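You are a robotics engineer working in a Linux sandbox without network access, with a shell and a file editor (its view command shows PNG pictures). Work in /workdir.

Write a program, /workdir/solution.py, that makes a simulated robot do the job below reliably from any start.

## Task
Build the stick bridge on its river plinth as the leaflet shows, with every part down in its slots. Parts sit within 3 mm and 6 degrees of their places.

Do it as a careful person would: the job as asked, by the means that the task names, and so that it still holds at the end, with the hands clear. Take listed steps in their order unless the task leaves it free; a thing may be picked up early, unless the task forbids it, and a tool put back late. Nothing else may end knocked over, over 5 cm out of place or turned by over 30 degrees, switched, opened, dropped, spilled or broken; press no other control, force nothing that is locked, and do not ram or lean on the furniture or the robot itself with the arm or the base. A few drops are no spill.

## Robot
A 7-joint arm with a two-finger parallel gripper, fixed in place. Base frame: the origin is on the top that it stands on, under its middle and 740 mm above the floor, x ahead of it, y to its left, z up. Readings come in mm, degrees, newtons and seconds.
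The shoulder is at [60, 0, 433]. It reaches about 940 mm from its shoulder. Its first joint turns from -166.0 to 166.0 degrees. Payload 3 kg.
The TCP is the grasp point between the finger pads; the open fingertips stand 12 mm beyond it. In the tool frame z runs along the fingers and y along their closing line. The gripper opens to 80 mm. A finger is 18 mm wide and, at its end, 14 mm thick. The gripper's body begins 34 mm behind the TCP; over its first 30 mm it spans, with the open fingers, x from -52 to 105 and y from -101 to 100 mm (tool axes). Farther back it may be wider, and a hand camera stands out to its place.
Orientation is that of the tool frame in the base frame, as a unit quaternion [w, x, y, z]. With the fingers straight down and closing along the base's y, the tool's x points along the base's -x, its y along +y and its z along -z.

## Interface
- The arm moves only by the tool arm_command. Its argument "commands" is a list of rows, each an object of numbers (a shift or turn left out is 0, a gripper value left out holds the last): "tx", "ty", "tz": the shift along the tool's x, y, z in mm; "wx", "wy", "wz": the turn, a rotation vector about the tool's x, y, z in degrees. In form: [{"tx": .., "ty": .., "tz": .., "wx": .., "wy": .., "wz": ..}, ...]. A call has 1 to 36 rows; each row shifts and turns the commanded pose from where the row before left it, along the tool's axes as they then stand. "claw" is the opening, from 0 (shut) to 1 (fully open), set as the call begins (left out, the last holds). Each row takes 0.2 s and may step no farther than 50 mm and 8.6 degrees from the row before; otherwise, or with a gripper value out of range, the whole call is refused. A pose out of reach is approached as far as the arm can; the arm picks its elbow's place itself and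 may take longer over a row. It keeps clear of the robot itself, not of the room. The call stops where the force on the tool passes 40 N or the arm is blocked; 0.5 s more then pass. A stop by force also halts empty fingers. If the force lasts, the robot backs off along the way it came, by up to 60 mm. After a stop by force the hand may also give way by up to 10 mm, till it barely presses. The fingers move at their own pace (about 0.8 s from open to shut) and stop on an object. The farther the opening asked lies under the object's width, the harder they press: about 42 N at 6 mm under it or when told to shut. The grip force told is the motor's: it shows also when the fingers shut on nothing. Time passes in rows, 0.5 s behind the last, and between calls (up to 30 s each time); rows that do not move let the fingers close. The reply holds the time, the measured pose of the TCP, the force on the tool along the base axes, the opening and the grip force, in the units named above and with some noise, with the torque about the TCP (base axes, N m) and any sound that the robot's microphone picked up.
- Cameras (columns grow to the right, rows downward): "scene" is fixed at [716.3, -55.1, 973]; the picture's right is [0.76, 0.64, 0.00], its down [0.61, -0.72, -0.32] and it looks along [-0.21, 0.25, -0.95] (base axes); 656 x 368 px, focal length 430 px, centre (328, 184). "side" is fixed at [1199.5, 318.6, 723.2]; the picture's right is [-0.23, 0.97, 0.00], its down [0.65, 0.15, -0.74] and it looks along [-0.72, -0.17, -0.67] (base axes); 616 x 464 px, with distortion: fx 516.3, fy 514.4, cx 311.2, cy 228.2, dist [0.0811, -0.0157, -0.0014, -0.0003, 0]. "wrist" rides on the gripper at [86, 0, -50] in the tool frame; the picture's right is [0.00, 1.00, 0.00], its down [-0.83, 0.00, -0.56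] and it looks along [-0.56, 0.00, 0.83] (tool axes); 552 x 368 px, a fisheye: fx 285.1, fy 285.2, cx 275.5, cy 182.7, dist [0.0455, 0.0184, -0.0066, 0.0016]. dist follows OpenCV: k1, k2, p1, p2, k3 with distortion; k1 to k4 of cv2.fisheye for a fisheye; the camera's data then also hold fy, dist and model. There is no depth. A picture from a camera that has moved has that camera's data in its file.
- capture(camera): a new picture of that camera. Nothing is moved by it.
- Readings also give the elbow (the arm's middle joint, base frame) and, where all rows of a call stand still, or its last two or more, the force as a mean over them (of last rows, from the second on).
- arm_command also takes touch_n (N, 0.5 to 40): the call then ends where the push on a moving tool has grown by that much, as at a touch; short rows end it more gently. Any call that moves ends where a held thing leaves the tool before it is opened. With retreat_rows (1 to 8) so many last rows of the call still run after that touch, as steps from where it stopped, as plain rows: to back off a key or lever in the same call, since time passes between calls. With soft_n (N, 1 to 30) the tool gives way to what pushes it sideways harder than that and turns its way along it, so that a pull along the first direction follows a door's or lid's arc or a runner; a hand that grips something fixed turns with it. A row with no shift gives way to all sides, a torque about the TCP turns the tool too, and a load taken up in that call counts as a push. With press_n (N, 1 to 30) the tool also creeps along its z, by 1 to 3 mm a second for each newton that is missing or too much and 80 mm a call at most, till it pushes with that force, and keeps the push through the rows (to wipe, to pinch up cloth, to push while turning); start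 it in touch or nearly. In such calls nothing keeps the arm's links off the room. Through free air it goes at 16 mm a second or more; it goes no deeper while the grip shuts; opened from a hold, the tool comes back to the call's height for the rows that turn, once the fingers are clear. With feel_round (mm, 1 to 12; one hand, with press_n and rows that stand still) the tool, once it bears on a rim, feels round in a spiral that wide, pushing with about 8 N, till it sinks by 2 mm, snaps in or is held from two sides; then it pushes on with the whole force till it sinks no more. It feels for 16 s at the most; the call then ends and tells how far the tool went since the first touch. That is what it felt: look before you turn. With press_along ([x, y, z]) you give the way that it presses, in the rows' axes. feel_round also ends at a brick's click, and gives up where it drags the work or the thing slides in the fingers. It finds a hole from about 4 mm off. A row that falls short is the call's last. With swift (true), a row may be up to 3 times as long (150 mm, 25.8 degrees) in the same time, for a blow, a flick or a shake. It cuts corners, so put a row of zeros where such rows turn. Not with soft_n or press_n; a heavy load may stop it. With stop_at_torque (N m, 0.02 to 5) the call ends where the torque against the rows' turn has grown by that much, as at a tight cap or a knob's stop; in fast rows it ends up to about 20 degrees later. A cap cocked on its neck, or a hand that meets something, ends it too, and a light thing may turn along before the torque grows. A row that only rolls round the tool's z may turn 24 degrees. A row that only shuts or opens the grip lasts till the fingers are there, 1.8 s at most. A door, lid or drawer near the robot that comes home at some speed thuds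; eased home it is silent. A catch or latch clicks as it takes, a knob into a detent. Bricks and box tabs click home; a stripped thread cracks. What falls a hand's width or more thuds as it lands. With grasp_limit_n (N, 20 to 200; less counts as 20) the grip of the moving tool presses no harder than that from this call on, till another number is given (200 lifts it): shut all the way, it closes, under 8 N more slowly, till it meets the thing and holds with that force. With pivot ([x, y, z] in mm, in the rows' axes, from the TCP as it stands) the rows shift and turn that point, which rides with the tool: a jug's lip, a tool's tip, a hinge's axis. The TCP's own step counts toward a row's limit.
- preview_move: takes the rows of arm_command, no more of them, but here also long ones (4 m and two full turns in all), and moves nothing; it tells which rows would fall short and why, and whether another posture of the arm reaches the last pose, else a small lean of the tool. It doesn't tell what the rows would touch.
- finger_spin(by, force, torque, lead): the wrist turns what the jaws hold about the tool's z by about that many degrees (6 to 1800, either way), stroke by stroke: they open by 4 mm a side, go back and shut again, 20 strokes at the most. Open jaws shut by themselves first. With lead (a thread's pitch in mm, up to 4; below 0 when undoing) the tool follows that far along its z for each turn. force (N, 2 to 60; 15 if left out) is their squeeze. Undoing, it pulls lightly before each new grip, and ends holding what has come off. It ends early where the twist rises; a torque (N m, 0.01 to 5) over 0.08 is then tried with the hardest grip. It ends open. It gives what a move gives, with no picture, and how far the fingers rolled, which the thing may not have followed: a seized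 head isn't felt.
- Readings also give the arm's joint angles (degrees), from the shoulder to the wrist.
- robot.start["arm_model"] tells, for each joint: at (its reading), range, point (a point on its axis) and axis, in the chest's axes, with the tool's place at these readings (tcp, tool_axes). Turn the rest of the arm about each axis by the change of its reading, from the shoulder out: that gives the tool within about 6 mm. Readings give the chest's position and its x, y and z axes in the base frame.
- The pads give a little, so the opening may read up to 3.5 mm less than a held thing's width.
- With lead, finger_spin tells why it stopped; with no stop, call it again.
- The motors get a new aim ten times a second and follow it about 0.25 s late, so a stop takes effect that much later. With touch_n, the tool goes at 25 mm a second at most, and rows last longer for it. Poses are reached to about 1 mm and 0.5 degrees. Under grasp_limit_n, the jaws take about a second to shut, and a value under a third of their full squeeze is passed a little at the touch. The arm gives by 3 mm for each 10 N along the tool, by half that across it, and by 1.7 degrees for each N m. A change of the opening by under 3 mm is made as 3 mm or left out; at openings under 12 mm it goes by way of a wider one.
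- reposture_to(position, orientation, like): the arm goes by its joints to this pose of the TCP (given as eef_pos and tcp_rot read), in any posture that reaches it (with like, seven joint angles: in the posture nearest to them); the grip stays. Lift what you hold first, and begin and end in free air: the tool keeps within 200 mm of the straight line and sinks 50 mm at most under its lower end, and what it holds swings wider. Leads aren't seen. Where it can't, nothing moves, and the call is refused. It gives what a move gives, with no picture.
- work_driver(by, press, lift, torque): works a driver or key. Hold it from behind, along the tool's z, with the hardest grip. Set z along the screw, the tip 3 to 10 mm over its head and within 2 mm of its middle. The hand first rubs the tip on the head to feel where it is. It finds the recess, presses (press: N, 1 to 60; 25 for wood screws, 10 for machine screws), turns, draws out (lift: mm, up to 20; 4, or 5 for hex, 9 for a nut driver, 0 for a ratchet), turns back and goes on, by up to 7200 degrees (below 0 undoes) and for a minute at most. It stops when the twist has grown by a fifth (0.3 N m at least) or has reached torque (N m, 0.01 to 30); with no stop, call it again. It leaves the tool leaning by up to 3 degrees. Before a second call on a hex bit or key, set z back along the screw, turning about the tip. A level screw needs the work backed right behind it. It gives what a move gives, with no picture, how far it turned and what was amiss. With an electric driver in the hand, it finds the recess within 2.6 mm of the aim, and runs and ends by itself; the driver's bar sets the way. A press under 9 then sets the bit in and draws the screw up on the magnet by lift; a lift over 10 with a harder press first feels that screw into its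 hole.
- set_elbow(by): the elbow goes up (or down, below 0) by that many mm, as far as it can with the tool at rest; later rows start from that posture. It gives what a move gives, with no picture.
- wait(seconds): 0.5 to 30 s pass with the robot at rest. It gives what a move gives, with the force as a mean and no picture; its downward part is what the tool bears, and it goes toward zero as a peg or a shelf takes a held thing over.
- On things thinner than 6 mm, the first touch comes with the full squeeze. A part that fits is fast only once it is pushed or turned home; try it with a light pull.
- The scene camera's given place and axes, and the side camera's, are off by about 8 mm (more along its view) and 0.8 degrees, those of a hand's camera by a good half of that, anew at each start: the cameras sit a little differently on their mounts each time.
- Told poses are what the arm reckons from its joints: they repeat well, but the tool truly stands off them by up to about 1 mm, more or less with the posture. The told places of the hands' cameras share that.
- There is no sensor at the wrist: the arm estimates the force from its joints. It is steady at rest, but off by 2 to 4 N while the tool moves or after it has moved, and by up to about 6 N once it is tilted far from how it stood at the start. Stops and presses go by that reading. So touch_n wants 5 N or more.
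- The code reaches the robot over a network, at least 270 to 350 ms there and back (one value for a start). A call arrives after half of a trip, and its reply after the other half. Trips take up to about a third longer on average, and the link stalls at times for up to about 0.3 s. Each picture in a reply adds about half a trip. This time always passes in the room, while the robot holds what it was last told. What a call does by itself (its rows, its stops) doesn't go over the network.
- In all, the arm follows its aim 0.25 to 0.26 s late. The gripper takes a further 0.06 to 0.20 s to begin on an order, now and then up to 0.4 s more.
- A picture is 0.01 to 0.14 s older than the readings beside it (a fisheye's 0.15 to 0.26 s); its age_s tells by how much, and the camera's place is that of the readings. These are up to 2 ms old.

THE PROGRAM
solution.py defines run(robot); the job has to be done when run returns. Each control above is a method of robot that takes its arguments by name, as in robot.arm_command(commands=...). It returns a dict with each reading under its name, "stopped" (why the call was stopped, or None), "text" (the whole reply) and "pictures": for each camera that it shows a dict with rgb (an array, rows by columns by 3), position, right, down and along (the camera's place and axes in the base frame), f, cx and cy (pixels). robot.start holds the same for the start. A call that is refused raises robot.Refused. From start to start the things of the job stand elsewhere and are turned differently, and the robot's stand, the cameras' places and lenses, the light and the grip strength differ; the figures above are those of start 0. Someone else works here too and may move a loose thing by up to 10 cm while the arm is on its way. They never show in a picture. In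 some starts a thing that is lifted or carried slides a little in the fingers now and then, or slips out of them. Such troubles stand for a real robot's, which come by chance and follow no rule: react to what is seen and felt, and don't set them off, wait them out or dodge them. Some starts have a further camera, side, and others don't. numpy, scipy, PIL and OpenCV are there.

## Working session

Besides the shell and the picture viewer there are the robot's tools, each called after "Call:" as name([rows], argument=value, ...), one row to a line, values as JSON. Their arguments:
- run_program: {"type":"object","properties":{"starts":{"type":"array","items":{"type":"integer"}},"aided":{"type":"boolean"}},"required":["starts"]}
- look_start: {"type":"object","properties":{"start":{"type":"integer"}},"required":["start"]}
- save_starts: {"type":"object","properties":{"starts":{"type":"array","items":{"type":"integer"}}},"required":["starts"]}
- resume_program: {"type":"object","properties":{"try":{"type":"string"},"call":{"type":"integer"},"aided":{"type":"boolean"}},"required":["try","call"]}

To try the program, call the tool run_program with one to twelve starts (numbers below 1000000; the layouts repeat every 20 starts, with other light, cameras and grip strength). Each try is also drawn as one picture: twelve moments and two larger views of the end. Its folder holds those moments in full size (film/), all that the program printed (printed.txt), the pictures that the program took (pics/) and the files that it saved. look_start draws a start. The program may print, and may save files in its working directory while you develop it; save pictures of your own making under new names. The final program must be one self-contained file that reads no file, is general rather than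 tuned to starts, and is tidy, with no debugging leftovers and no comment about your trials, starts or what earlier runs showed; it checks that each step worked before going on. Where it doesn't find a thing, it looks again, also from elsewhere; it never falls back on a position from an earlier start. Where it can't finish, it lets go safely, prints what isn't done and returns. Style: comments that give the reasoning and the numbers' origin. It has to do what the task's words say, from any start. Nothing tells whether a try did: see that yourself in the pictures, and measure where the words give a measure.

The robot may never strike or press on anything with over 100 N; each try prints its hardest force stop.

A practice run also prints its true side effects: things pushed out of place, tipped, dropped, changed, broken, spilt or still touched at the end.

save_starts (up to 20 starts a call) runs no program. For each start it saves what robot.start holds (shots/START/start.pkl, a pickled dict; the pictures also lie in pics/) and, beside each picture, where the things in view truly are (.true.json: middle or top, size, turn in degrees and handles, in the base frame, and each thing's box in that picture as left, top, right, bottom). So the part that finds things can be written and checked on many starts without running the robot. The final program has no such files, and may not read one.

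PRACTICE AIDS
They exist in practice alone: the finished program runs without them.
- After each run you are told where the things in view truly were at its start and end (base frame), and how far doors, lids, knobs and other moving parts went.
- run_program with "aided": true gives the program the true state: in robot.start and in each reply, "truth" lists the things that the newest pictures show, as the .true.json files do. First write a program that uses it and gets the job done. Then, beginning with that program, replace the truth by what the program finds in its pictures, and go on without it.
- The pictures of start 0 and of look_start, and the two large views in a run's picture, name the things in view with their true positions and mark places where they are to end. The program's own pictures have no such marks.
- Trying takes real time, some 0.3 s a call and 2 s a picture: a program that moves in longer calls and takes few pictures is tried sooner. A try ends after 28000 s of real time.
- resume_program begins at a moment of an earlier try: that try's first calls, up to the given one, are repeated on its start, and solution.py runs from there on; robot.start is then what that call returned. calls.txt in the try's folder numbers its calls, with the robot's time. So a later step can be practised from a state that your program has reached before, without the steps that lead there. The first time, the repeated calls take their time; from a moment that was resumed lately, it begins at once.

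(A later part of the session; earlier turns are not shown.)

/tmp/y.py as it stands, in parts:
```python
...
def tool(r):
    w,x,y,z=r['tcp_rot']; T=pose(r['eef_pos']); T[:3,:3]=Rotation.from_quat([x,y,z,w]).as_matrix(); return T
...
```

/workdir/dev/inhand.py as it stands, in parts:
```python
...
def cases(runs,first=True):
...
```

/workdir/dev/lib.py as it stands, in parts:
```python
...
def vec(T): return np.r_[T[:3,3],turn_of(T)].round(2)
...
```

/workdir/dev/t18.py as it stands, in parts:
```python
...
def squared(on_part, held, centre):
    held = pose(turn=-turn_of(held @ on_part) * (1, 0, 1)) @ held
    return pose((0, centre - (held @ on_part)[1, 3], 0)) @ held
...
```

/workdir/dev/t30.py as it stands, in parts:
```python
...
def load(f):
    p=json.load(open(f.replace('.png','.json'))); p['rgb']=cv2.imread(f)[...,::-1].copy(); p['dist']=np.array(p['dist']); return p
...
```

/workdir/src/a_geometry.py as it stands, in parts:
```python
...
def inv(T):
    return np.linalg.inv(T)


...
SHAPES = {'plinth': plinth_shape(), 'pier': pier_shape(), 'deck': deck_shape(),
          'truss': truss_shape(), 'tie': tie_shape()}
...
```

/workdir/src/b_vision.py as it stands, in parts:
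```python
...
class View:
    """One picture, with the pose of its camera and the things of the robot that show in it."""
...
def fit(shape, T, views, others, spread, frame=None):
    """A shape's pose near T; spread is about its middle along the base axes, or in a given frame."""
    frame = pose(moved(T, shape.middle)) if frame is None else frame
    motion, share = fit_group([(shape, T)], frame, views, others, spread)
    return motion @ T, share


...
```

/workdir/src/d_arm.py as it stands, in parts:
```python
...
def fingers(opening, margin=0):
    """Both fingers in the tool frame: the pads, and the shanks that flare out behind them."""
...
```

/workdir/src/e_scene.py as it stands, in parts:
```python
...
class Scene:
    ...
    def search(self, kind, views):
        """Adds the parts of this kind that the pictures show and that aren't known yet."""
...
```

```bash
cd /workdir; for s in 1006 1016 1018; do echo == $s; grep -B9 -A9 AGAIN runs/045_start$s/debug.txt | grep -vE "registered" | cut -c1-120; done; grep -h "placed truss" runs/04[145]*/debug.txt | python3 -c "
import sys,re,numpy as np
for side in ('(0, 33','(0, -33'):
    L=[l for l in open('/dev/stdin')] if side=='(0, 33' else L
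    v=np.array([re.search(r'plinth \[([^\]]*)\]',l).group(1).split() for l in L if side in l],float); print(side,len(v),v.mean(0).round(2),v.std(0).round(2))"
```

```text
== 1006
[169]   in hand truss [-0.22  0.14  0.68 -1.85  0.   -0.29] 0.59
[171]   in hand truss [-0.06 -0.01  0.09  0.02 -0.05 -0.06] 0.59
[176]      ! arm_command stopped in row 6: the force on the tool changed by as much a  [-2.1, 1.2, 0.8]
[177]      ! arm_command stopped in row 4: the force on the tool changed by as much a  [-2.1, 1.2, 0.7]
[177]   pushed to [ 2.95 -0.6  -9.95  0.01 -0.24  0.1 ]
[178]   in hand truss [-0.04 -0.13  0.04  1.91  0.28  0.69] 0.64
[178]   seat [ 0.5  -2.47  9.53] [0.54 0.25 9.83]
[178] AGAIN truss at (520, -147, 63) 9.53 9.83
[180]   in hand truss [ 0.04 -0.   -0.05  0.14 -0.11  0.08] 0.60
[182]   in hand truss [-0.02  0.02  0.05 -0.03  0.11 -0.04] 0.63
[185]      ! arm_command stopped in row 12: the force on the tool changed by as much   [-1.4, 1.3, 1.4]
[186]   pushed to [-0.36  0.06  0.1   0.33  0.03 -0.22]
[187]   in hand truss [ 0.04 -0.    0.05 -0.03  0.13  0.  ] 0.62
[187]   seat [-0.83 -0.14 -0.57] [-0.67  0.16 -0.01]
== 1016
[175]   gripped 5.80 [ 0.2   0.06 -0.1   0.11 -0.    0.21]
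[179]   in hand truss [ 0.14 -0.19  0.1   0.8   0.65  0.38] 0.69
[184]      ! arm_command stopped in row 6: the force on the tool changed by as much a  [-0.7, 0.6, 2.1]
[185]      ! arm_command stopped in row 4: the force on the tool changed by as much a  [-0.6, 0.6, 1.4]
[185]   pushed to [ 1.99 -0.26 -9.54 -0.32  0.24 -0.14]
[186]   in hand truss [ 0.02  0.12  0.06 -1.31  0.16 -0.24] 0.68
[186]   seat [-1.96 -1.24  8.79] [ 0.31 -0.59 11.18]
[186] AGAIN truss at (293, 419, 63) 8.79 11.18
[188]   in hand truss [-0.02 -0.09 -0.    0.22 -0.04  0.1 ] 0.68
[193]      ! arm_command stopped in row 12: the force on the tool changed by as much   [-0.6, 0.8, 1.5]
[194]   pushed to [-0.06 -0.38 -0.01  0.04  0.22  0.08]
[195]   in hand truss [-0.06  0.15 -0.01  0.01 -0.09 -0.18] 0.68
[195]   seat [-0.06 -0.51 -0.36] [ 0.2  -0.33  0.27]
== 1018
[211]   in hand truss [-0.19 -0.12  0.46  1.41  0.54  0.5 ] 0.52
[213]   in hand truss [ 0.2  -0.   -0.46 -1.58 -0.42 -0.41] 0.53
[219]      ! arm_command stopped in row 5: the force on the tool changed by as much a  [-0.3, 0.3, 0.2]
[220]      ! arm_command stopped in row 4: the force on the tool changed by as much a  [-0.2, -0.3, 0.7]
[220]   pushed to [ 2.99 -0.68 -9.19 -0.31 -0.03  0.24]
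[221]   in hand truss [ 0.03 -0.04 -0.07  1.85 -0.02  0.53] 0.57
[221]   seat [ 0.14 -2.74  9.84] [ 0.25 -0.   10.39]
[221] AGAIN truss at (521, -146, 63) 9.84 10.39
[223]   in hand truss [-0.03 -0.    0.09 -0.07  0.06 -0.11] 0.53
[225]   in hand truss [-0.   -0.1   0.02  0.07 -0.06  0.24] 0.54
[230]   pushed to [-0.38 -0.03  0.05  0.26 -0.04  0.29]
[231]   in hand truss [-0.07  0.05  0.07  0.02 -0.09 -0.09] 0.61
[231]   seat [ 0.29 -0.47 -0.28] [0.45 0.3  0.3 ]
(0, 33 32 [-0.01 -0.06  0.25 -0.11 -0.01 -0.01] [0.37 0.27 0.17 0.19 0.08 0.07]
(0, -33 32 [-0.1   0.01  0.16 -0.01 -0.01  0.  ] [0.36 0.24 0.15 0.12 0.09 0.08]
```

```bash
cd /workdir/dev; cat > t33.py <<'E'
from lib import *
import inhand
from t18 import squared
runs=[r.split('/')[-1] for r in sorted(glob.glob('/workdir/runs/04[145]_*'))][int(sys.argv[1])::2]
out=[]
for run in runs:
    cs=list(inhand.cases([run],first=False))
    centre=np.median([(inv(c['tool'])@c['true']@c['on_part'])[1,3] for c in cs if c['kind']=='pier'])
    for c in cs:
        if c['kind']!='truss': continue
        shape=SHAPES['truss']; tool=c['tool']; view=View(c['pic'],c['C'],tool,[(fingers(round(c['op']),1),tool)])
        others=[(SHAPES[k],T) for k,T in c['others']]; held=squared(c['on_part'],inv(tool)@c['true'],centre)
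        row=[np.r_[vec(inv(tool)@c['true']@c['on_part']),c['share']]]
        for sp in ((2,1,2,.7,2,.7),(2,1,2,.25,2,.25),(2,.5,2,.15,2,.25)):
            T,s=fit(shape,tool@held,[view],others,sp,tool); T,s=fit(shape,T,[view],others,sp,tool); row.append(np.r_[vec(inv(tool)@T@c['on_part']),s])
        out.append((c['name'],np.array(row)))
pickle.dump(out,open(f'/tmp/tr{sys.argv[1]}.pkl','wb'))
E
python3 t33.py 0 >/dev/null & python3 t33.py 1 >/dev/null; wait; python3 - <<'E'
import pickle,numpy as np
np.set_printoptions(suppress=True,linewidth=200,precision=2)
o=pickle.load(open('/tmp/tr0.pkl','rb'))+pickle.load(open('/tmp/tr1.pkl','rb')); A=np.array([r for n,r in o]); print(len(A))
for k in range(4): print(k,np.histogram(A[:,k,3],[-3,-1.5,-1,-.6,-.3,0,.3,.6,1,1.5,3])[0],A[:,k].std(0),A[:,k,6].mean().round(3))
for n,r in o:
    if np.abs(r[:,3]).max()>.9: print(n,r[:,3],r[:,1],r[:,6])
E
```

```text
144
0 [ 5  1  2 21 38 45 23  7  2  0] [0.54 0.23 1.28 0.5  0.79 0.22 0.06] 0.658
1 [ 6  1  4 18 41 45 22  6  1  0] [0.53 0.23 1.28 0.54 0.77 0.22 0.06] 0.657
2 [ 0  0  0  3 64 65 12  0  0  0] [0.51 0.22 1.27 0.17 0.75 0.17 0.05] 0.661
3 [ 0  0  0  0 60 83  1  0  0  0] [0.51 0.22 1.27 0.08 0.75 0.17 0.06] 0.658
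041_449/174 [1.34 1.34 0.01 0.  ] [0.3  0.29 0.4  0.4 ] [0.7  0.7  0.67 0.67]
044_709/177 [-1.53 -1.66  0.06  0.03] [0.49 0.53 0.36 0.36] [0.53 0.52 0.54 0.54]
045_1006/169 [-1.85 -1.79 -0.13 -0.07] [ 0.09  0.12 -0.08 -0.07] [0.59 0.57 0.64 0.64]
045_1006/171 [-1.82 -1.95 -0.18 -0.07] [ 0.08  0.13 -0.05 -0.05] [0.59 0.57 0.61 0.61]
045_1006/180 [ 0.22 -1.94  0.07  0.03] [-0.08  0.18 -0.06 -0.06] [0.6  0.57 0.6  0.59]
041_458/184 [-1.29 -1.35 -0.13 -0.04] [0.29 0.29 0.14 0.13] [0.6  0.6  0.62 0.62]
044_715/153 [ 1.05  0.99 -0.1  -0.02] [-0.27 -0.27 -0.21 -0.21] [0.63 0.63 0.67 0.67]
044_715/155 [ 0.91  0.75 -0.09 -0.02] [-0.27 -0.27 -0.21 -0.22] [0.59 0.59 0.65 0.63]
045_1018/209 [-1.81 -0.75 -0.06 -0.03] [ 0.09  0.02 -0.13 -0.13] [0.54 0.5  0.54 0.54]
045_1018/213 [-1.99 -2.22 -0.11 -0.06] [-0.02  0.03 -0.13 -0.13] [0.53 0.5  0.51 0.51]
045_1018/225 [-0.13 -2.08 -0.09 -0.04] [-0.19  0.07 -0.17 -0.16] [0.54 0.5  0.54 0.54]
```

```bash
cd /workdir/dev; sed -e "s/if c\['kind'\]!='truss': continue/if c['kind']=='truss': continue/; s/SHAPES\['truss'\]/SHAPES[c['kind']]/; s/,(2,.5,2,.15,2,.25))/)/; s/out.append((c\['name'\],/out.append((c['name']+c['kind'],/; s/04\[145\]/04[45]/" t33.py > t34.py
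python3 t34.py 0 >/dev/null & python3 t34.py 1 >/dev/null; wait; python3 - <<'E'
import pickle,numpy as np
np.set_printoptions(suppress=True,linewidth=200,precision=2)
o=pickle.load(open('/tmp/tr0.pkl','rb'))+pickle.load(open('/tmp/tr1.pkl','rb'))
for kind in('pier','deck','tie'):
    A=np.array([r for n,r in o if n.endswith(kind)]); d=A[:,2]-A[:,1]
    print(kind,len(A),A[:,1,[3,5]].std(0),A[:,2,[3,5]].std(0),'share',A[:,1:,6].mean(0).round(3),'worst',d[:,6].min().round(2),np.abs(d).max(0))
E
```

```text
pier 120 [0.21 0.23] [0.09 0.16] share [0.89 0.89] worst -0.07 [0.06 0.35 0.15 0.53 0.26 0.52 0.07]
deck 82 [0.19 0.24] [0.03 0.17] share [0.71 0.71] worst -0.03 [0.25 0.55 0.21 0.45 0.12 0.61 0.03]
tie 129 [0.15 0.21] [0.06 0.13] share [0.92 0.91] worst -0.04 [0.35 0.34 0.45 0.27 0.69 0.47 0.04]
```

```bash
cd /workdir && grep -n "IN_HAND" src/*.py && wc -l src/*.py && cat mk.sh final.sh
```

```text
src/f_job.py:29:IN_HAND = (2, 1, 2, 0.7, 2, 0.7)      # the pads fix a part but for sliding and swinging between them
src/f_job.py:372:        fits = [best_fit(part.shape, poses, step, [view], others, IN_HAND, tool)
  285 src/a_geometry.py
  245 src/b_vision.py
  169 src/c_search.py
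  145 src/d_arm.py
  314 src/e_scene.py
  559 src/f_job.py
 1717 total
#!/bin/bash
cd /workdir; cat src/*.py dev/tail.py $1 > solution.py; python3 -c "import ast;ast.parse(open('solution.py').read())" && wc -l solution.py
#!/bin/bash
cd /workdir; cat src/*.py | grep -vE '^\s*(debug|keep)\(' > solution.py
python3 -c "import ast;ast.parse(open('solution.py').read())" && wc -l solution.py; awk 'length>110{print FNR": "length}' solution.py; python3 -m pyflakes solution.py 2>&1 | head; grep -nE 'debug|keep\(|vec\(' solution.py
```

```bash
cd /workdir && sed -i 's/^IN_HAND = (2, 1, 2, 0.7, 2, 0.7) .*/IN_HAND = (2, 1, 2, 0.25, 2, 0.25)    # the pads fix a part but for sliding and swinging between them/' src/f_job.py && ./final.sh && python3 dev/unused.py; sed -n 1,540p solution.py
```

```text
1690 solution.py
python3.13: No module named pyflakes
43:    return Rotation.from_matrix(T[:3, :3]).as_rotvec(degrees=True)
611:    jitter[:, :3, :3] = Rotation.from_rotvec(RANDOM.normal(0, step / levers, (len(poses), 3))).as_matrix()
unused def run
unused arg place view
undefined set()
"""Builds the stick bridge in the leaflet's order: piers, decks, trusses, ties.

The kit's fits have about 0.5 mm of play and bevels of 1 to 3 mm, while the hand camera's told place
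is several mm off. So the program first measures the camera's mount against the plinth, and then
measures every part by fitting the edges of its model to pictures: where it lies, how it sits in
the fingers, where its slots are, and where it has ended up. A part that has been moved or has
slipped is sought anew, and stood up again if it has fallen over.

Lengths are in mm and angles in degrees. A pose is a 4 x 4 matrix, in the base frame unless said.
"""
import collections
import contextlib
import functools
import itertools

import cv2
import numpy as np
from scipy.ndimage import map_coordinates, maximum_filter1d
from scipy.optimize import least_squares
from scipy.spatial import ConvexHull
from scipy.spatial.transform import Rotation


# ------------------------------------------------------------------------------------------ poses

def pose(shift=(0, 0, 0), turn=(0, 0, 0)):
    """The pose with this shift and this rotation vector."""
    T = np.eye(4)
    T[:3, :3] = cv2.Rodrigues(np.radians(np.asarray(turn, float)))[0]
    T[:3, 3] = shift
    return T


def inv(T):
    return np.linalg.inv(T)


def moved(T, points):
    return points @ T[:3, :3].T + T[:3, 3]


def turn_of(T):
    return Rotation.from_matrix(T[:3, :3]).as_rotvec(degrees=True)


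def heading(v):
    return np.degrees(np.arctan2(v[1], v[0]))


def wrap(angle):
    return (angle + 180) % 360 - 180


def unit(v):
    return v / (np.linalg.norm(v, axis=-1, keepdims=True) + 1e-12)


def raised(T, dz):
    return pose((0, 0, dz)) @ T


def apart(A, B):
    """Distance and angle between two poses."""
    return np.linalg.norm(A[:3, 3] - B[:3, 3]), np.linalg.norm(turn_of(inv(A) @ B))


def between(A, B, share):
    """The pose that lies this share of the way from A to B."""
    T = A @ pose(turn=share * turn_of(inv(A) @ B))
    T[:3, 3] = A[:3, 3] + share * (B[:3, 3] - A[:3, 3])
    return T


def tool_pose(place, yaw, lean=0):
    """Fingers down, the camera looking toward the heading yaw; a lean over 0 lifts the camera."""
    return pose(place, (0, 0, yaw)) @ pose(turn=(0, 180 + lean, 0))


def yaw_of(tool):
    return heading(tool[:3, 1]) - 90


def pose_name(T):
    return f'({T[0, 3]:.0f}, {T[1, 3]:.0f}, {T[2, 3]:.0f})'


def either_way(most, step):
    """0 first, then steps of this size up to most on both sides."""
    return sorted(np.arange(-(most // step), most // step + 1) * step, key=abs)


HALF_TURN = pose(turn=(0, 0, 180))
EQUALS = np.eye(4), HALF_TURN       # the turns that leave a part looking the same
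RANDOM = np.random.default_rng(0)


# ----------------------------------------------------------------------------------------- shapes

def prism(outline, axis, low, high):
    """The corners of a convex outline that is drawn out along an axis."""
    outline = np.array(outline, float)
    return np.vstack([np.insert(outline, axis, end, axis=1) for end in (low, high)])


def box(x, y, z):
    return np.array(list(itertools.product(x, y, z)), float)


def rounded(half_length, radius, middle=0):
    """The outline of a stick with round ends."""
    arc = np.radians(np.linspace(-90, 90, 7))
    return [(side * (half_length - radius + radius * np.cos(a)), middle + radius * np.sin(a))
            for side in (1, -1) for a in arc]


def both_sides(axis, *solids):
    mirror = np.where(np.arange(3) == axis, -1, 1)
    return [*solids, *(solid * mirror for solid in solids)]


class Shape:
    """A union of convex solids, with points along its edges for fitting and for clearance tests.

    marks are further edges that show in a picture: pairs of end points on a face that looks up.
    """

    def __init__(self, solids, marks=(), spacing=2.5):
        hulls = [ConvexHull(solid) for solid in solids]
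        faces = [np.unique(hull.equations.round(6), axis=0) for hull in hulls]
        most = max(map(len, faces))
        self.planes = np.array([np.resize(f, (most, 4)) for f in faces], np.float32)
        self.corners = np.vstack(solids)
        self.low, self.high = self.corners.min(0), self.corners.max(0)
        self.middle = (self.low + self.high) / 2
        self.radius = np.linalg.norm(self.high - self.middle)

        def along(a, b, count):
            return a + (b - a) * (np.arange(count)[:, None] + 0.5) / count

        def edge(a, b, *normals):
            """Short edges get closer points: they alone tell where a long part lies lengthwise."""
            length = np.linalg.norm(b - a)
            count = int(min(length, 1.6 * np.sqrt(length)) + 0.9)
            return [np.r_[point, unit(b - a), *normals] for point in along(a, b, count)]

        rows, skins = [], []
        for hull in hulls:
            skins.append([hull.points])
            for i, corner in itertools.product(range(len(hull.simplices)), range(3)):
                j = hull.neighbors[i, corner]
                one, other = hull.equations[i, :3], hull.equations[j, :3]
                if i < j and one @ other < 0.9999:
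                    a, b = hull.points[np.delete(hull.simplices[i], corner)]
                    rows += edge(a, b, one, other)
                    skins[-1].append(along(a, b, int(np.linalg.norm(b - a) / spacing)))
        self.outlines = [np.vstack(skin) for skin in skins]
        self.skin, rows = np.vstack(self.outlines), np.array(rows)
        # An edge that another solid covers or continues is no edge of the whole.
        at, one, other = rows[:, :3], rows[:, 6:9], rows[:, 9:]
        free = np.all([self.distance(at + 0.2 * unit(way)) > 0
                       for way in (one + other, one - other, other - one)], axis=0)
        rows = rows[free]
        sharp = np.sum(rows[:, 6:9] * rows[:, 9:], axis=1) < 0.5
        up = (0, 0, 1)
        drawn = [row for a, b in marks for row in edge(np.array(a), np.array(b), up, up)]
        self.sharp = np.r_[sharp, np.ones(len(drawn), bool)]
        rows = np.vstack([rows, *drawn])
        self.points, self.tangents, self.normals = rows[:, :3], rows[:, 3:6], rows[:, 6:]
        # Points in the shape and 4 to 8 mm around it, for testing a picture's colours against it.
        scatter = RANDOM.uniform(self.low - 8, self.high + 8, (20000, 3))
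        outside = self.distance(scatter)
        self.inner, self.around = scatter[outside < -0.8][:150], scatter[np.abs(outside - 6) < 2][:150]

    def distance(self, points):
        """How far points lie outside (a lower bound; below 0 inside)."""
        sides = self.planes[..., :3] @ points.T.astype(np.float32) + self.planes[..., 3:]
        return sides.max(1).min(0)

    def hides(self, eye, points):
        """Whether the shape lies between the eye and each point."""
        start = (self.planes[..., :3] @ eye + self.planes[..., 3])[..., None].astype(np.float32)
        rate = self.planes[..., :3] @ (points - eye).T.astype(np.float32)
        cut = -start / np.where(np.abs(rate) < 1e-6, 1e-6, rate)
        enter = np.where(rate <= -1e-6, cut, 0).max(1)
        leave = np.where(rate > -1e-6, cut, 1).min(1)
        return (enter < leave).any(0)


def clearance(shape, T, other, other_T):
    """The gap between two placed shapes; a gap of over 20 mm is not worked out."""
    gap = 50.0
    if np.linalg.norm(moved(T, shape.middle) - moved(other_T, other.middle)) \
            > shape.radius + other.radius + gap:
        return gap
    into = inv(other_T) @ T
    for solid, points in ((other, moved(into, shape.skin)), (shape, moved(inv(into), other.skin))):
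        near = np.all((points > solid.low - 20) & (points < solid.high + 20), axis=1)
        gap = min(gap, solid.distance(points[near]).min() if near.any() else 20.0)
    return gap


def overlap(shape, T, other, other_T):
    """Whether two placed shapes take up the same room, by more than a fit's error."""
    return np.mean(other.distance(moved(inv(other_T) @ T, shape.inner)) < 0) > 0.1


# ---------------------------------------------------------------------------------------- the kit
# The sizes are those of the kit's parts, measured in close pictures to about 0.3 mm. Each part has
# x along it, y across it and z up, and looks the same after a half turn about z.

MODEL_ERROR = 0.3
BOARD_Z = 19        # top of the craft board over the table
BAY = 57            # the trusses' bay: ties are one bay apart and piers two
TRUSS_Y = 33        # middle of the piers' slots
POCKET_Z = 4        # floor of the plinth's pockets over its foot
PIER_SEAT = 30      # decks and trusses rest this high on a pier
TRUSS_TOP = 61.5    # top chord's top over the bottom chord's underside
TIE_TEETH = 7       # a tie's teeth reach this far under its stick


def plinth_shape():
    bank = prism([(125.5, 4), (125.5, 10), (126.5, 11), (145, 11), (145, 4)], 1, -55, 55)
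    water = prism([(11.5, 4), (11.5, 10), (12.5, 11), (101.5, 11), (102.5, 10), (102.5, 4)],
                  1, -43.5, 43.5)
    rail = prism([(42.5, 4), (42.5, 10), (43.5, 11), (55, 11), (55, 4)], 0, -126.5, 126.5)
    marks = [((x * 125.7, y * 44, 11.01), (x * 125.7, y * 54, 11.01))      # green meets blue
             for x in (1, -1) for y in (1, -1)]
    for middle, side in itertools.product((-2 * BAY, 0, 2 * BAY), (1, -1)):  # the pockets' floors
        marks += [((middle - 10, side * 42.45, 4.01), (middle + 10, side * 42.45, 4.01)),
                  ((middle + side * 11.45, -41, 4.01), (middle + side * 11.45, 41, 4.01))]
    return Shape([box((-145, 145), (-55, 55), (0, 4)), *both_sides(0, bank, water),
                  *both_sides(1, rail)], marks, spacing=3)


def pier_shape():
    outer = prism([(36.5, 30), (36.5, 39), (37.5, 40), (42, 40), (42, 30)], 1, -11, 11)
    inner = prism([(26, 30), (26, 39), (27, 40), (28.5, 40), (29.5, 39), (29.5, 30)], 1, -11, 11)
    rib = prism([(-1.5, 30), (-1.5, 35), (-0.7, 36), (0.7, 36), (1.5, 35), (1.5, 30)], 0, -26, 26)
    return Shape([box((-42, 42), (-11, 11), (0, 30)), rib, *both_sides(0, outer, inner)], spacing=2)


def deck_shape():
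    runner = box((-54.8, 54.8), (16, 25), (0, 6))
    joints = [((x, -6, 8.01), (x, 6, 8.01)) for x in range(-45, 46, 10)]     # between its planks
    return Shape([box((-54.8, 54.8), (-25, 25), (6, 8)), *both_sides(1, runner)], joints)


def truss_shape():
    """Its origin is on the underside of the bottom chord; two lugs hang 6 mm below that."""
    top = TRUSS_TOP
    chords = [prism(rounded(127, 4.5, 4.5), 1, 1, 3), prism(rounded(90, 4.5, top - 4.5), 1, 1, 3)]
    braces = [prism([(foot - 4.6, 4.5), (foot + 4.6, 4.5), (head + 4.6, top - 4.5),
                     (head - 4.6, top - 4.5)], 1, -1, 1)
              for foot, head in BAY * np.array([(0, 0.5), (1, 0.5), (1, 1.5), (2, 1.5)])]
    lug = (6.7, top), (6.7, 65), (8.7, 67), (12, 67), (12, top)
    lugs = [prism([(x + side * u, z) for u, z in lug], 1, -3, 3)
            for x, side in ((0, 1), (BAY, -1), (BAY, 1))]
    hanging = prism([(12, 0), (12, -3), (15, -6), (18, -6), (18, 0)], 1, -3, 3)
    feet = [((x + side * u, -3, top + 0.01), (x + side * u, 3, top + 0.01))
            for x in (-BAY, 0, BAY) for side in (1, -1) for u in (6.7, 12)]
    return Shape([*both_sides(1, *chords), *both_sides(0, *braces, *lugs, hanging)], feet)


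def tie_shape():
    inner = prism([(22, 7), (22, 0), (26.5, 0), (29.5, 3), (29.5, 7)], 1, -6, 6)
    outer = prism([(44, 7), (44, 0), (39.5, 0), (36.5, 3), (36.5, 7)], 1, -6, 6)
    return Shape([prism(rounded(48, 6), 2, 7, 13), *both_sides(0, inner, outer)], spacing=1.5)


SHAPES = {'plinth': plinth_shape(), 'pier': pier_shape(), 'deck': deck_shape(),
          'truss': truss_shape(), 'tie': tie_shape()}
# The board, with the four cleats that hold the plinth, in the plinth's frame.
BOARD = Shape([box((-370, 370), (-195, 105), (-BOARD_Z, 0)),
               *both_sides(0, box((146, 154), (-22, 22), (0, 6))),
               *both_sides(1, box((-22, 22), (56, 64), (0, 6)))], spacing=10)
# Decks and trusses come on racks that are fixed to the board; each is in the frame of its part.
RACKS = {'deck': Shape(both_sides(0, box((39, 45), (-25, 25), (-8, 0)))),
         'truss': Shape(both_sides(0, box((72, 88), (-11, 11), (-8, 9))))}
RACK_Z, RACK_TOP = BOARD_Z + 8, BOARD_Z + 17      # where a part rests in a rack, and the racks' top
LEAFLET_TOP = 265                                 # it stands on the table, behind the board


def over_board(points, margin):
    """Whether points, in the plinth's frame, lie over the board grown by a margin."""
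    return np.all(((points > BOARD.low - margin) & (points < BOARD.high + margin))[..., :2], -1)


# --------------------------------------------------------------------------------------- pictures

def camera_pose(picture):
    """The camera's told pose: x right, y down, z along its view."""
    T = pose(picture['position'])
    axes = np.column_stack([picture[name] for name in ('right', 'down', 'along')])
    T[:3, :3] = Rotation.from_matrix(axes).as_matrix()
    return T


def sample(image, pixels):
    """The image's values at pixels (any shape, last axis column and row); 0 outside."""
    flat = pixels.reshape(-1, 2).astype(np.float32)
    grid = np.resize(flat, (len(flat) // 1024 + 1, 1024, 2))     # remap limits a side's length
    values = cv2.remap(image, grid, None, cv2.INTER_LINEAR)
    return values.reshape(-1, *image.shape[2:])[:len(flat)].reshape(pixels.shape[:-1] + image.shape[2:])


def ramp(value, low, high):
    return np.clip((value - low) / (high - low), 0, 1)


def colours(rgb):
    """How surely each pixel shows each of the kit's materials (0 to 1).

    Ratios of the channels hardly change with the light. In the logarithms of red/green and
    green/blue, grey is near (0.05, 0.05), the board (0.5, 0.2), the woods (0.1, 0.3) to (0.55, 0.85)
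    and the ties (0.2, 0.9); only the plinth's blue and green have less red than green.
    """
    r, g, b = cv2.split(np.log(rgb + 12))
    red, yellow = r - g, g - b
    paint = ramp(-red, 0.03, 0.1)
    bleached = ramp(rgb[..., 1], 238, 248) * ramp(yellow, 0.03, 0.06)     # a deck in full light
    wood = np.maximum(ramp(yellow - red / 3, 0.11, 0.18), bleached) * (1 - paint)
    return {'paint': paint, 'wood': wood, 'yellow': ramp(yellow - 1.5 * red, 0.25, 0.45) * wood,
            'board': ramp(red, 0.25, 0.35) * (1 - wood)}


class View:
    """One picture, with the pose of its camera and the things of the robot that show in it."""

    def __init__(self, picture, camera, tool=None, blockers=()):
        self.picture, self.camera, self.tool, self.blockers = picture, camera, tool, list(blockers)
        self.rgb = cv2.GaussianBlur(picture['rgb'].astype(np.float32), (0, 0), 0.7)
        # Edges of colour count for more than edges of brightness, which shadows and grain make too.
        r, g, b = cv2.split(self.rgb)
        self.tones = cv2.merge([(r + g + b) / 3, 1.2 * (r - g), 1.5 * (g - b)])
        self.slopes = {}
        self.colours = colours(self.rgb)

    def pixels(self, points, frame=np.eye(4)):
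        """Where points, given in a frame, show in the picture (OpenCV's lens models)."""
        x, y, z = np.moveaxis(moved(inv(self.camera) @ frame, points), -1, 0)
        p, k = self.picture, self.picture.get('dist', np.zeros(5))
        if p.get('model') == 'fisheye':
            r = np.hypot(x, y) + 1e-9
            angle = np.minimum(np.arctan2(r, z), 1.5)
            scale = angle * np.polyval([*k[::-1], 1], angle ** 2) / r
        else:
            z = np.maximum(z, 1)
            r2 = np.minimum((x * x + y * y) / (z * z), 1)
            scale = (1 + r2 * (k[0] + r2 * k[1])) / z
        return np.stack([p['f'] * x * scale + p['cx'], p.get('fy', p['f']) * y * scale + p['cy']], -1)

    def shows(self, pixels, border=3):
        rows, columns = self.rgb.shape[:2]
        return np.all((pixels > border) & (pixels < (columns - 1 - border, rows - 1 - border)), -1)

    def hidden(self, points, frame, others):
        """Whether any of the placed shapes, or the hand, hides each point."""
        eye, hidden = self.camera[:3, 3], np.zeros(len(points), bool)
        points = moved(frame, points)
        rays = unit(points - eye)
        for shape, T in [*others, *self.blockers]:
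            to_middle = moved(T, shape.middle) - eye
            near = ~hidden & (np.linalg.norm(np.cross(rays, to_middle), axis=1) < shape.radius)
            if near.any():
                into = inv(T)
                hidden[near] = shape.hides(moved(into, eye), moved(into, points[near]))
        return hidden

    def uncovered(self, placed):
        """A mask of the pixels that show neither the hand nor any of the placed shapes."""
        mask = np.ones(self.rgb.shape[:2], np.uint8)
        for shape, T in [*placed, *self.blockers]:
            for outline in shape.outlines:
                ahead = moved(inv(self.camera) @ T, outline)[:, 2] > 5
                if ahead.sum() > 2:
                    pixels = self.pixels(outline[ahead], T).round().astype(np.int32)
                    cv2.fillConvexPoly(mask, cv2.convexHull(pixels), 0)
        return cv2.erode(mask, np.ones((7, 7), np.uint8), borderValue=0)

    def filled(self, shape, T, colour, others):
        """For each of a shape's inner points that is in view, whether the picture has this colour."""
        pixels = self.pixels(shape.inner, T)
        return sample(self.colours[colour], pixels)[self.shows(pixels) & ~self.hidden(shape.inner, T, others)]

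    def edges(self, shape, T, placed):
        """A shape's edge points that no placed shape hides, and the edges' directions there."""
        sight = unit(moved(inv(T), self.camera[:3, 3]) - shape.points)
        one, other = (np.sum(n * sight, 1) for n in np.split(shape.normals, 2, axis=1))
        outline = (one > 0) != (other > 0)
        # A face that is seen nearly edge-on is too thin a stripe to have two edges.
        crease = shape.sharp & (np.minimum(one, other) > 0.2)
        crosswise = np.abs(np.sum(shape.tangents * sight, 1)) < 0.95
        use = np.flatnonzero((outline | crease) & crosswise & self.shows(self.pixels(shape.points, T)))
        lifted = shape.points[use] + 0.15 * unit(shape.normals[use, :3] + shape.normals[use, 3:])
        use = use[~self.hidden(lifted, T, placed)]
        return shape.points[use], shape.tangents[use]

    def across(self, points, tangents, T):
        """Pixels of edge points, with the unit vectors across their edges."""
        at = self.pixels(points, T)
        along = unit(self.pixels(points + 0.2 * tangents, T) - at)
        return at, along[..., ::-1] * (1, -1)

    def zoom(self, points, T):
        """Pixels to the mm at each point."""
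        return self.picture['f'] / np.linalg.norm(moved(T, points) - self.camera[:3, 3], axis=1)

    def match(self, at, normal, reach):
        """How far across each edge the picture's own edge lies, and how clear that is (0 to 1)."""
        most = np.ceil(np.max(reach)) + 8
        steps = np.arange(-most, most + 0.1, 0.5)
        lines = at[:, None] + steps[:, None] * normal[:, None]
        along = (normal[:, ::-1] * (1, -1))[:, None]
        profile = sum(sample(self.tones, lines + k * along) for k in (-1.2, 0, 1.2)) / 3
        slope = np.linalg.norm(profile[:, 2:] - profile[:, :-2], axis=2)
        # Slopes are shares of the brightness there; the 30 keeps the grain of dark places small.
        slope *= self.shows(lines[:, 1:-1], 1) / (30 + profile[:, 12:-12, 0].mean(1, keepdims=True))
        before, here, after, steps = slope[:, 11:-13], slope[:, 12:-12], slope[:, 13:-11], steps[13:-13]
        # Grain and stacked sticks make rows of edges; a part's own edge has a quiet side.
        busy = cv2.dilate(slope, np.ones((1, 9)))
        strength = np.maximum(here - np.minimum(busy[:, 4:-20], busy[:, 20:-4]), 0)
        # The nearest strong peak wins. Noise makes slopes of 0.01, and 0.06 is a plain edge.
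        merit = ((here >= before) & (here > after)) * np.minimum(strength, 0.25) ** 0.7 \
            * np.exp(-(steps / np.reshape(reach, (-1, 1))) ** 2)
        pick = np.arange(len(at)), merit.argmax(1)
        before, here, after = before[pick], here[pick], after[pick]
        fine = np.clip(0.5 * (before - after) / (before - 2 * here + after - 1e-9), -1, 1)   # a parabola
        return steps[pick[1]] + 0.5 * fine, ramp(strength[pick], 0.01, 0.06) * (merit[pick] > 0)

    def edginess(self, at, normal, blur):
        """How much the picture has an edge of this direction near each pixel (0 to 1)."""
        if blur not in self.slopes:
            light = 30 + cv2.GaussianBlur(self.tones[..., 0], (0, 0), 3)
            dx, dy = (cv2.Sobel(self.tones, -1, k, 1 - k) / 8 / light[..., None] for k in (1, 0))
            # With its angle doubled, an edge's direction can be averaged whichever side is lighter.
            field = cv2.merge([np.sum(dx * dx - dy * dy, 2), np.sum(2 * dx * dy, 2)])
            size = np.linalg.norm(field, axis=2, keepdims=True) + 1e-9
            field *= np.clip((np.sqrt(size) - 0.015) / 0.12, 0, 1) / size
            self.slopes[blur] = cv2.GaussianBlur(field, (0, 0), blur)
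        field = sample(self.slopes[blur], at)
        x, y = normal[..., 0], normal[..., 1]
        return np.maximum(field[..., 0] * (x * x - y * y) + field[..., 1] * 2 * x * y, 0)


ROUNDS = ((2, 4), (1, 3), (0.5, 2), (0.4, 1.5))      # an edge is sought within so many mm or pixels


def adjust(group, views, place, spread, others, rounds=ROUNDS):
    """Fits the edges of a rigid group of placed shapes to pictures.

    place(x, view) is the motion of the group for the unknowns x, and spread is how far each unknown
    may be expected to lie from 0. Gives x, and the share of the edges that were found in place.
    """
    spread = np.asarray(spread, float)
    x, share = np.zeros(len(spread)), 0.0
    nudges = np.eye(len(x)) * 0.01
    for mm, pixels in rounds:
        found = []
        for view in views:
            motion, nudged = place(x, view), [place(x + d, view) for d in nudges]
            placed = [(shape, motion @ T) for shape, T in group]
            for shape, T in group:
                points, tangents = view.edges(shape, motion @ T, [*placed, *others])
                if len(points):
                    at, normal = view.across(points, tangents, motion @ T)
                    zoom = view.zoom(points, motion @ T)
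                    reach = np.maximum(pixels, mm * zoom)
                    found.append(np.column_stack(
                        [*view.match(at, normal, reach), reach, np.maximum(1, MODEL_ERROR * zoom),
                         *(np.sum((view.pixels(points, M @ T) - at) * normal, 1) / 0.01 for M in nudged)]))
        if sum(map(len, found)) < 20:
            return x, 0.0
        found = np.vstack(found)
        (miss, clear, reach, play), slope = found[:, :4].T, found[:, 4:]
        step = np.zeros(len(x))
        for scale in np.geomspace(1, 0.3, 5):       # sheds wrong matches by degrees
            weight = clear / play ** 2 / (1 + ((miss - slope @ step) / (scale * reach)) ** 2) ** 2
            step = np.linalg.solve(slope.T @ (weight[:, None] * slope) + np.diag(spread ** -2),
                                   slope.T @ (weight * miss) - x / spread ** 2)
        x = x + step
        share = np.mean(clear * np.exp(-((miss - slope @ step) / play) ** 2 / 2))
    return x, share


def fit_group(group, frame, views, others, spread, rounds=ROUNDS):
    """The motion that fits a group; spread is for shifts and turns along the frame's axes."""
    back = inv(frame)

    def place(x, view=None):
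        return frame @ pose(x[:3], x[3:]) @ back

    x, share = adjust(group, views, place, spread, others, rounds)
    return place(x), share


def fit(shape, T, views, others, spread, frame=None):
    """A shape's pose near T; spread is about its middle along the base axes, or in a given frame."""
    frame = pose(moved(T, shape.middle)) if frame is None else frame
    motion, share = fit_group([(shape, T)], frame, views, others, spread)
    return motion @ T, share


def ranked(shape, poses, views, others, step):
    """Poses that lie step mm apart near the first one, those that meet most edges first."""
    poses = np.array(poses)
    turns, score = poses[:, :3, :3].transpose(0, 2, 1), np.zeros(len(poses))
    for view in views:
        points, tangents = view.edges(shape, poses[0], [(shape, poses[0]), *others])
        if len(points):
            every = len(points) // 150 + 1
            blur = max(1, round(step * np.median(view.zoom(points, poses[0])) / 2))
            points, tangents = points[::every], tangents[::every]
            at, normal = view.across(points @ turns + poses[:, None, :3, 3], tangents @ turns, np.eye(4))
            score += every * view.edginess(at, normal, blur).sum(1)
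    return poses[np.argsort(-score)]


def best_fit(shape, poses, step, views, others, spread, frame=None):
    """The best fit from the first pose and from the likeliest others, and its share of edges.

    Wood grain and the joints between sticks are edges too, so one fit alone may lock on to them.
    The first pose is the expected one: a fit from another must be clearly better.
    """
    starts = [poses[0]]
    for T in ranked(shape, poses, views, others, step)[:300]:
        if len(starts) < 7 and all(np.abs(moved(T - old, shape.corners)).max() > 2 * step for old in starts):
            starts.append(T)
    fits = [fit(shape, T, views, others, spread, frame) for T in starts]
    T, _ = max(fits, key=lambda found: found[1] + 0.03 * (found is fits[0]))
    return fit(shape, T, views, others, spread, frame)


# ----------------------------------------------------------------------------------------- search

class Plan:
    """A level grid over the table, on which pictures are laid out as if seen from straight above."""

    def __init__(self, frame, half_x, half_y, cell):
        self.frame, self.cell = frame, cell
        self.x, self.y = np.meshgrid(np.arange(-half_x, half_x + 1, cell),
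```

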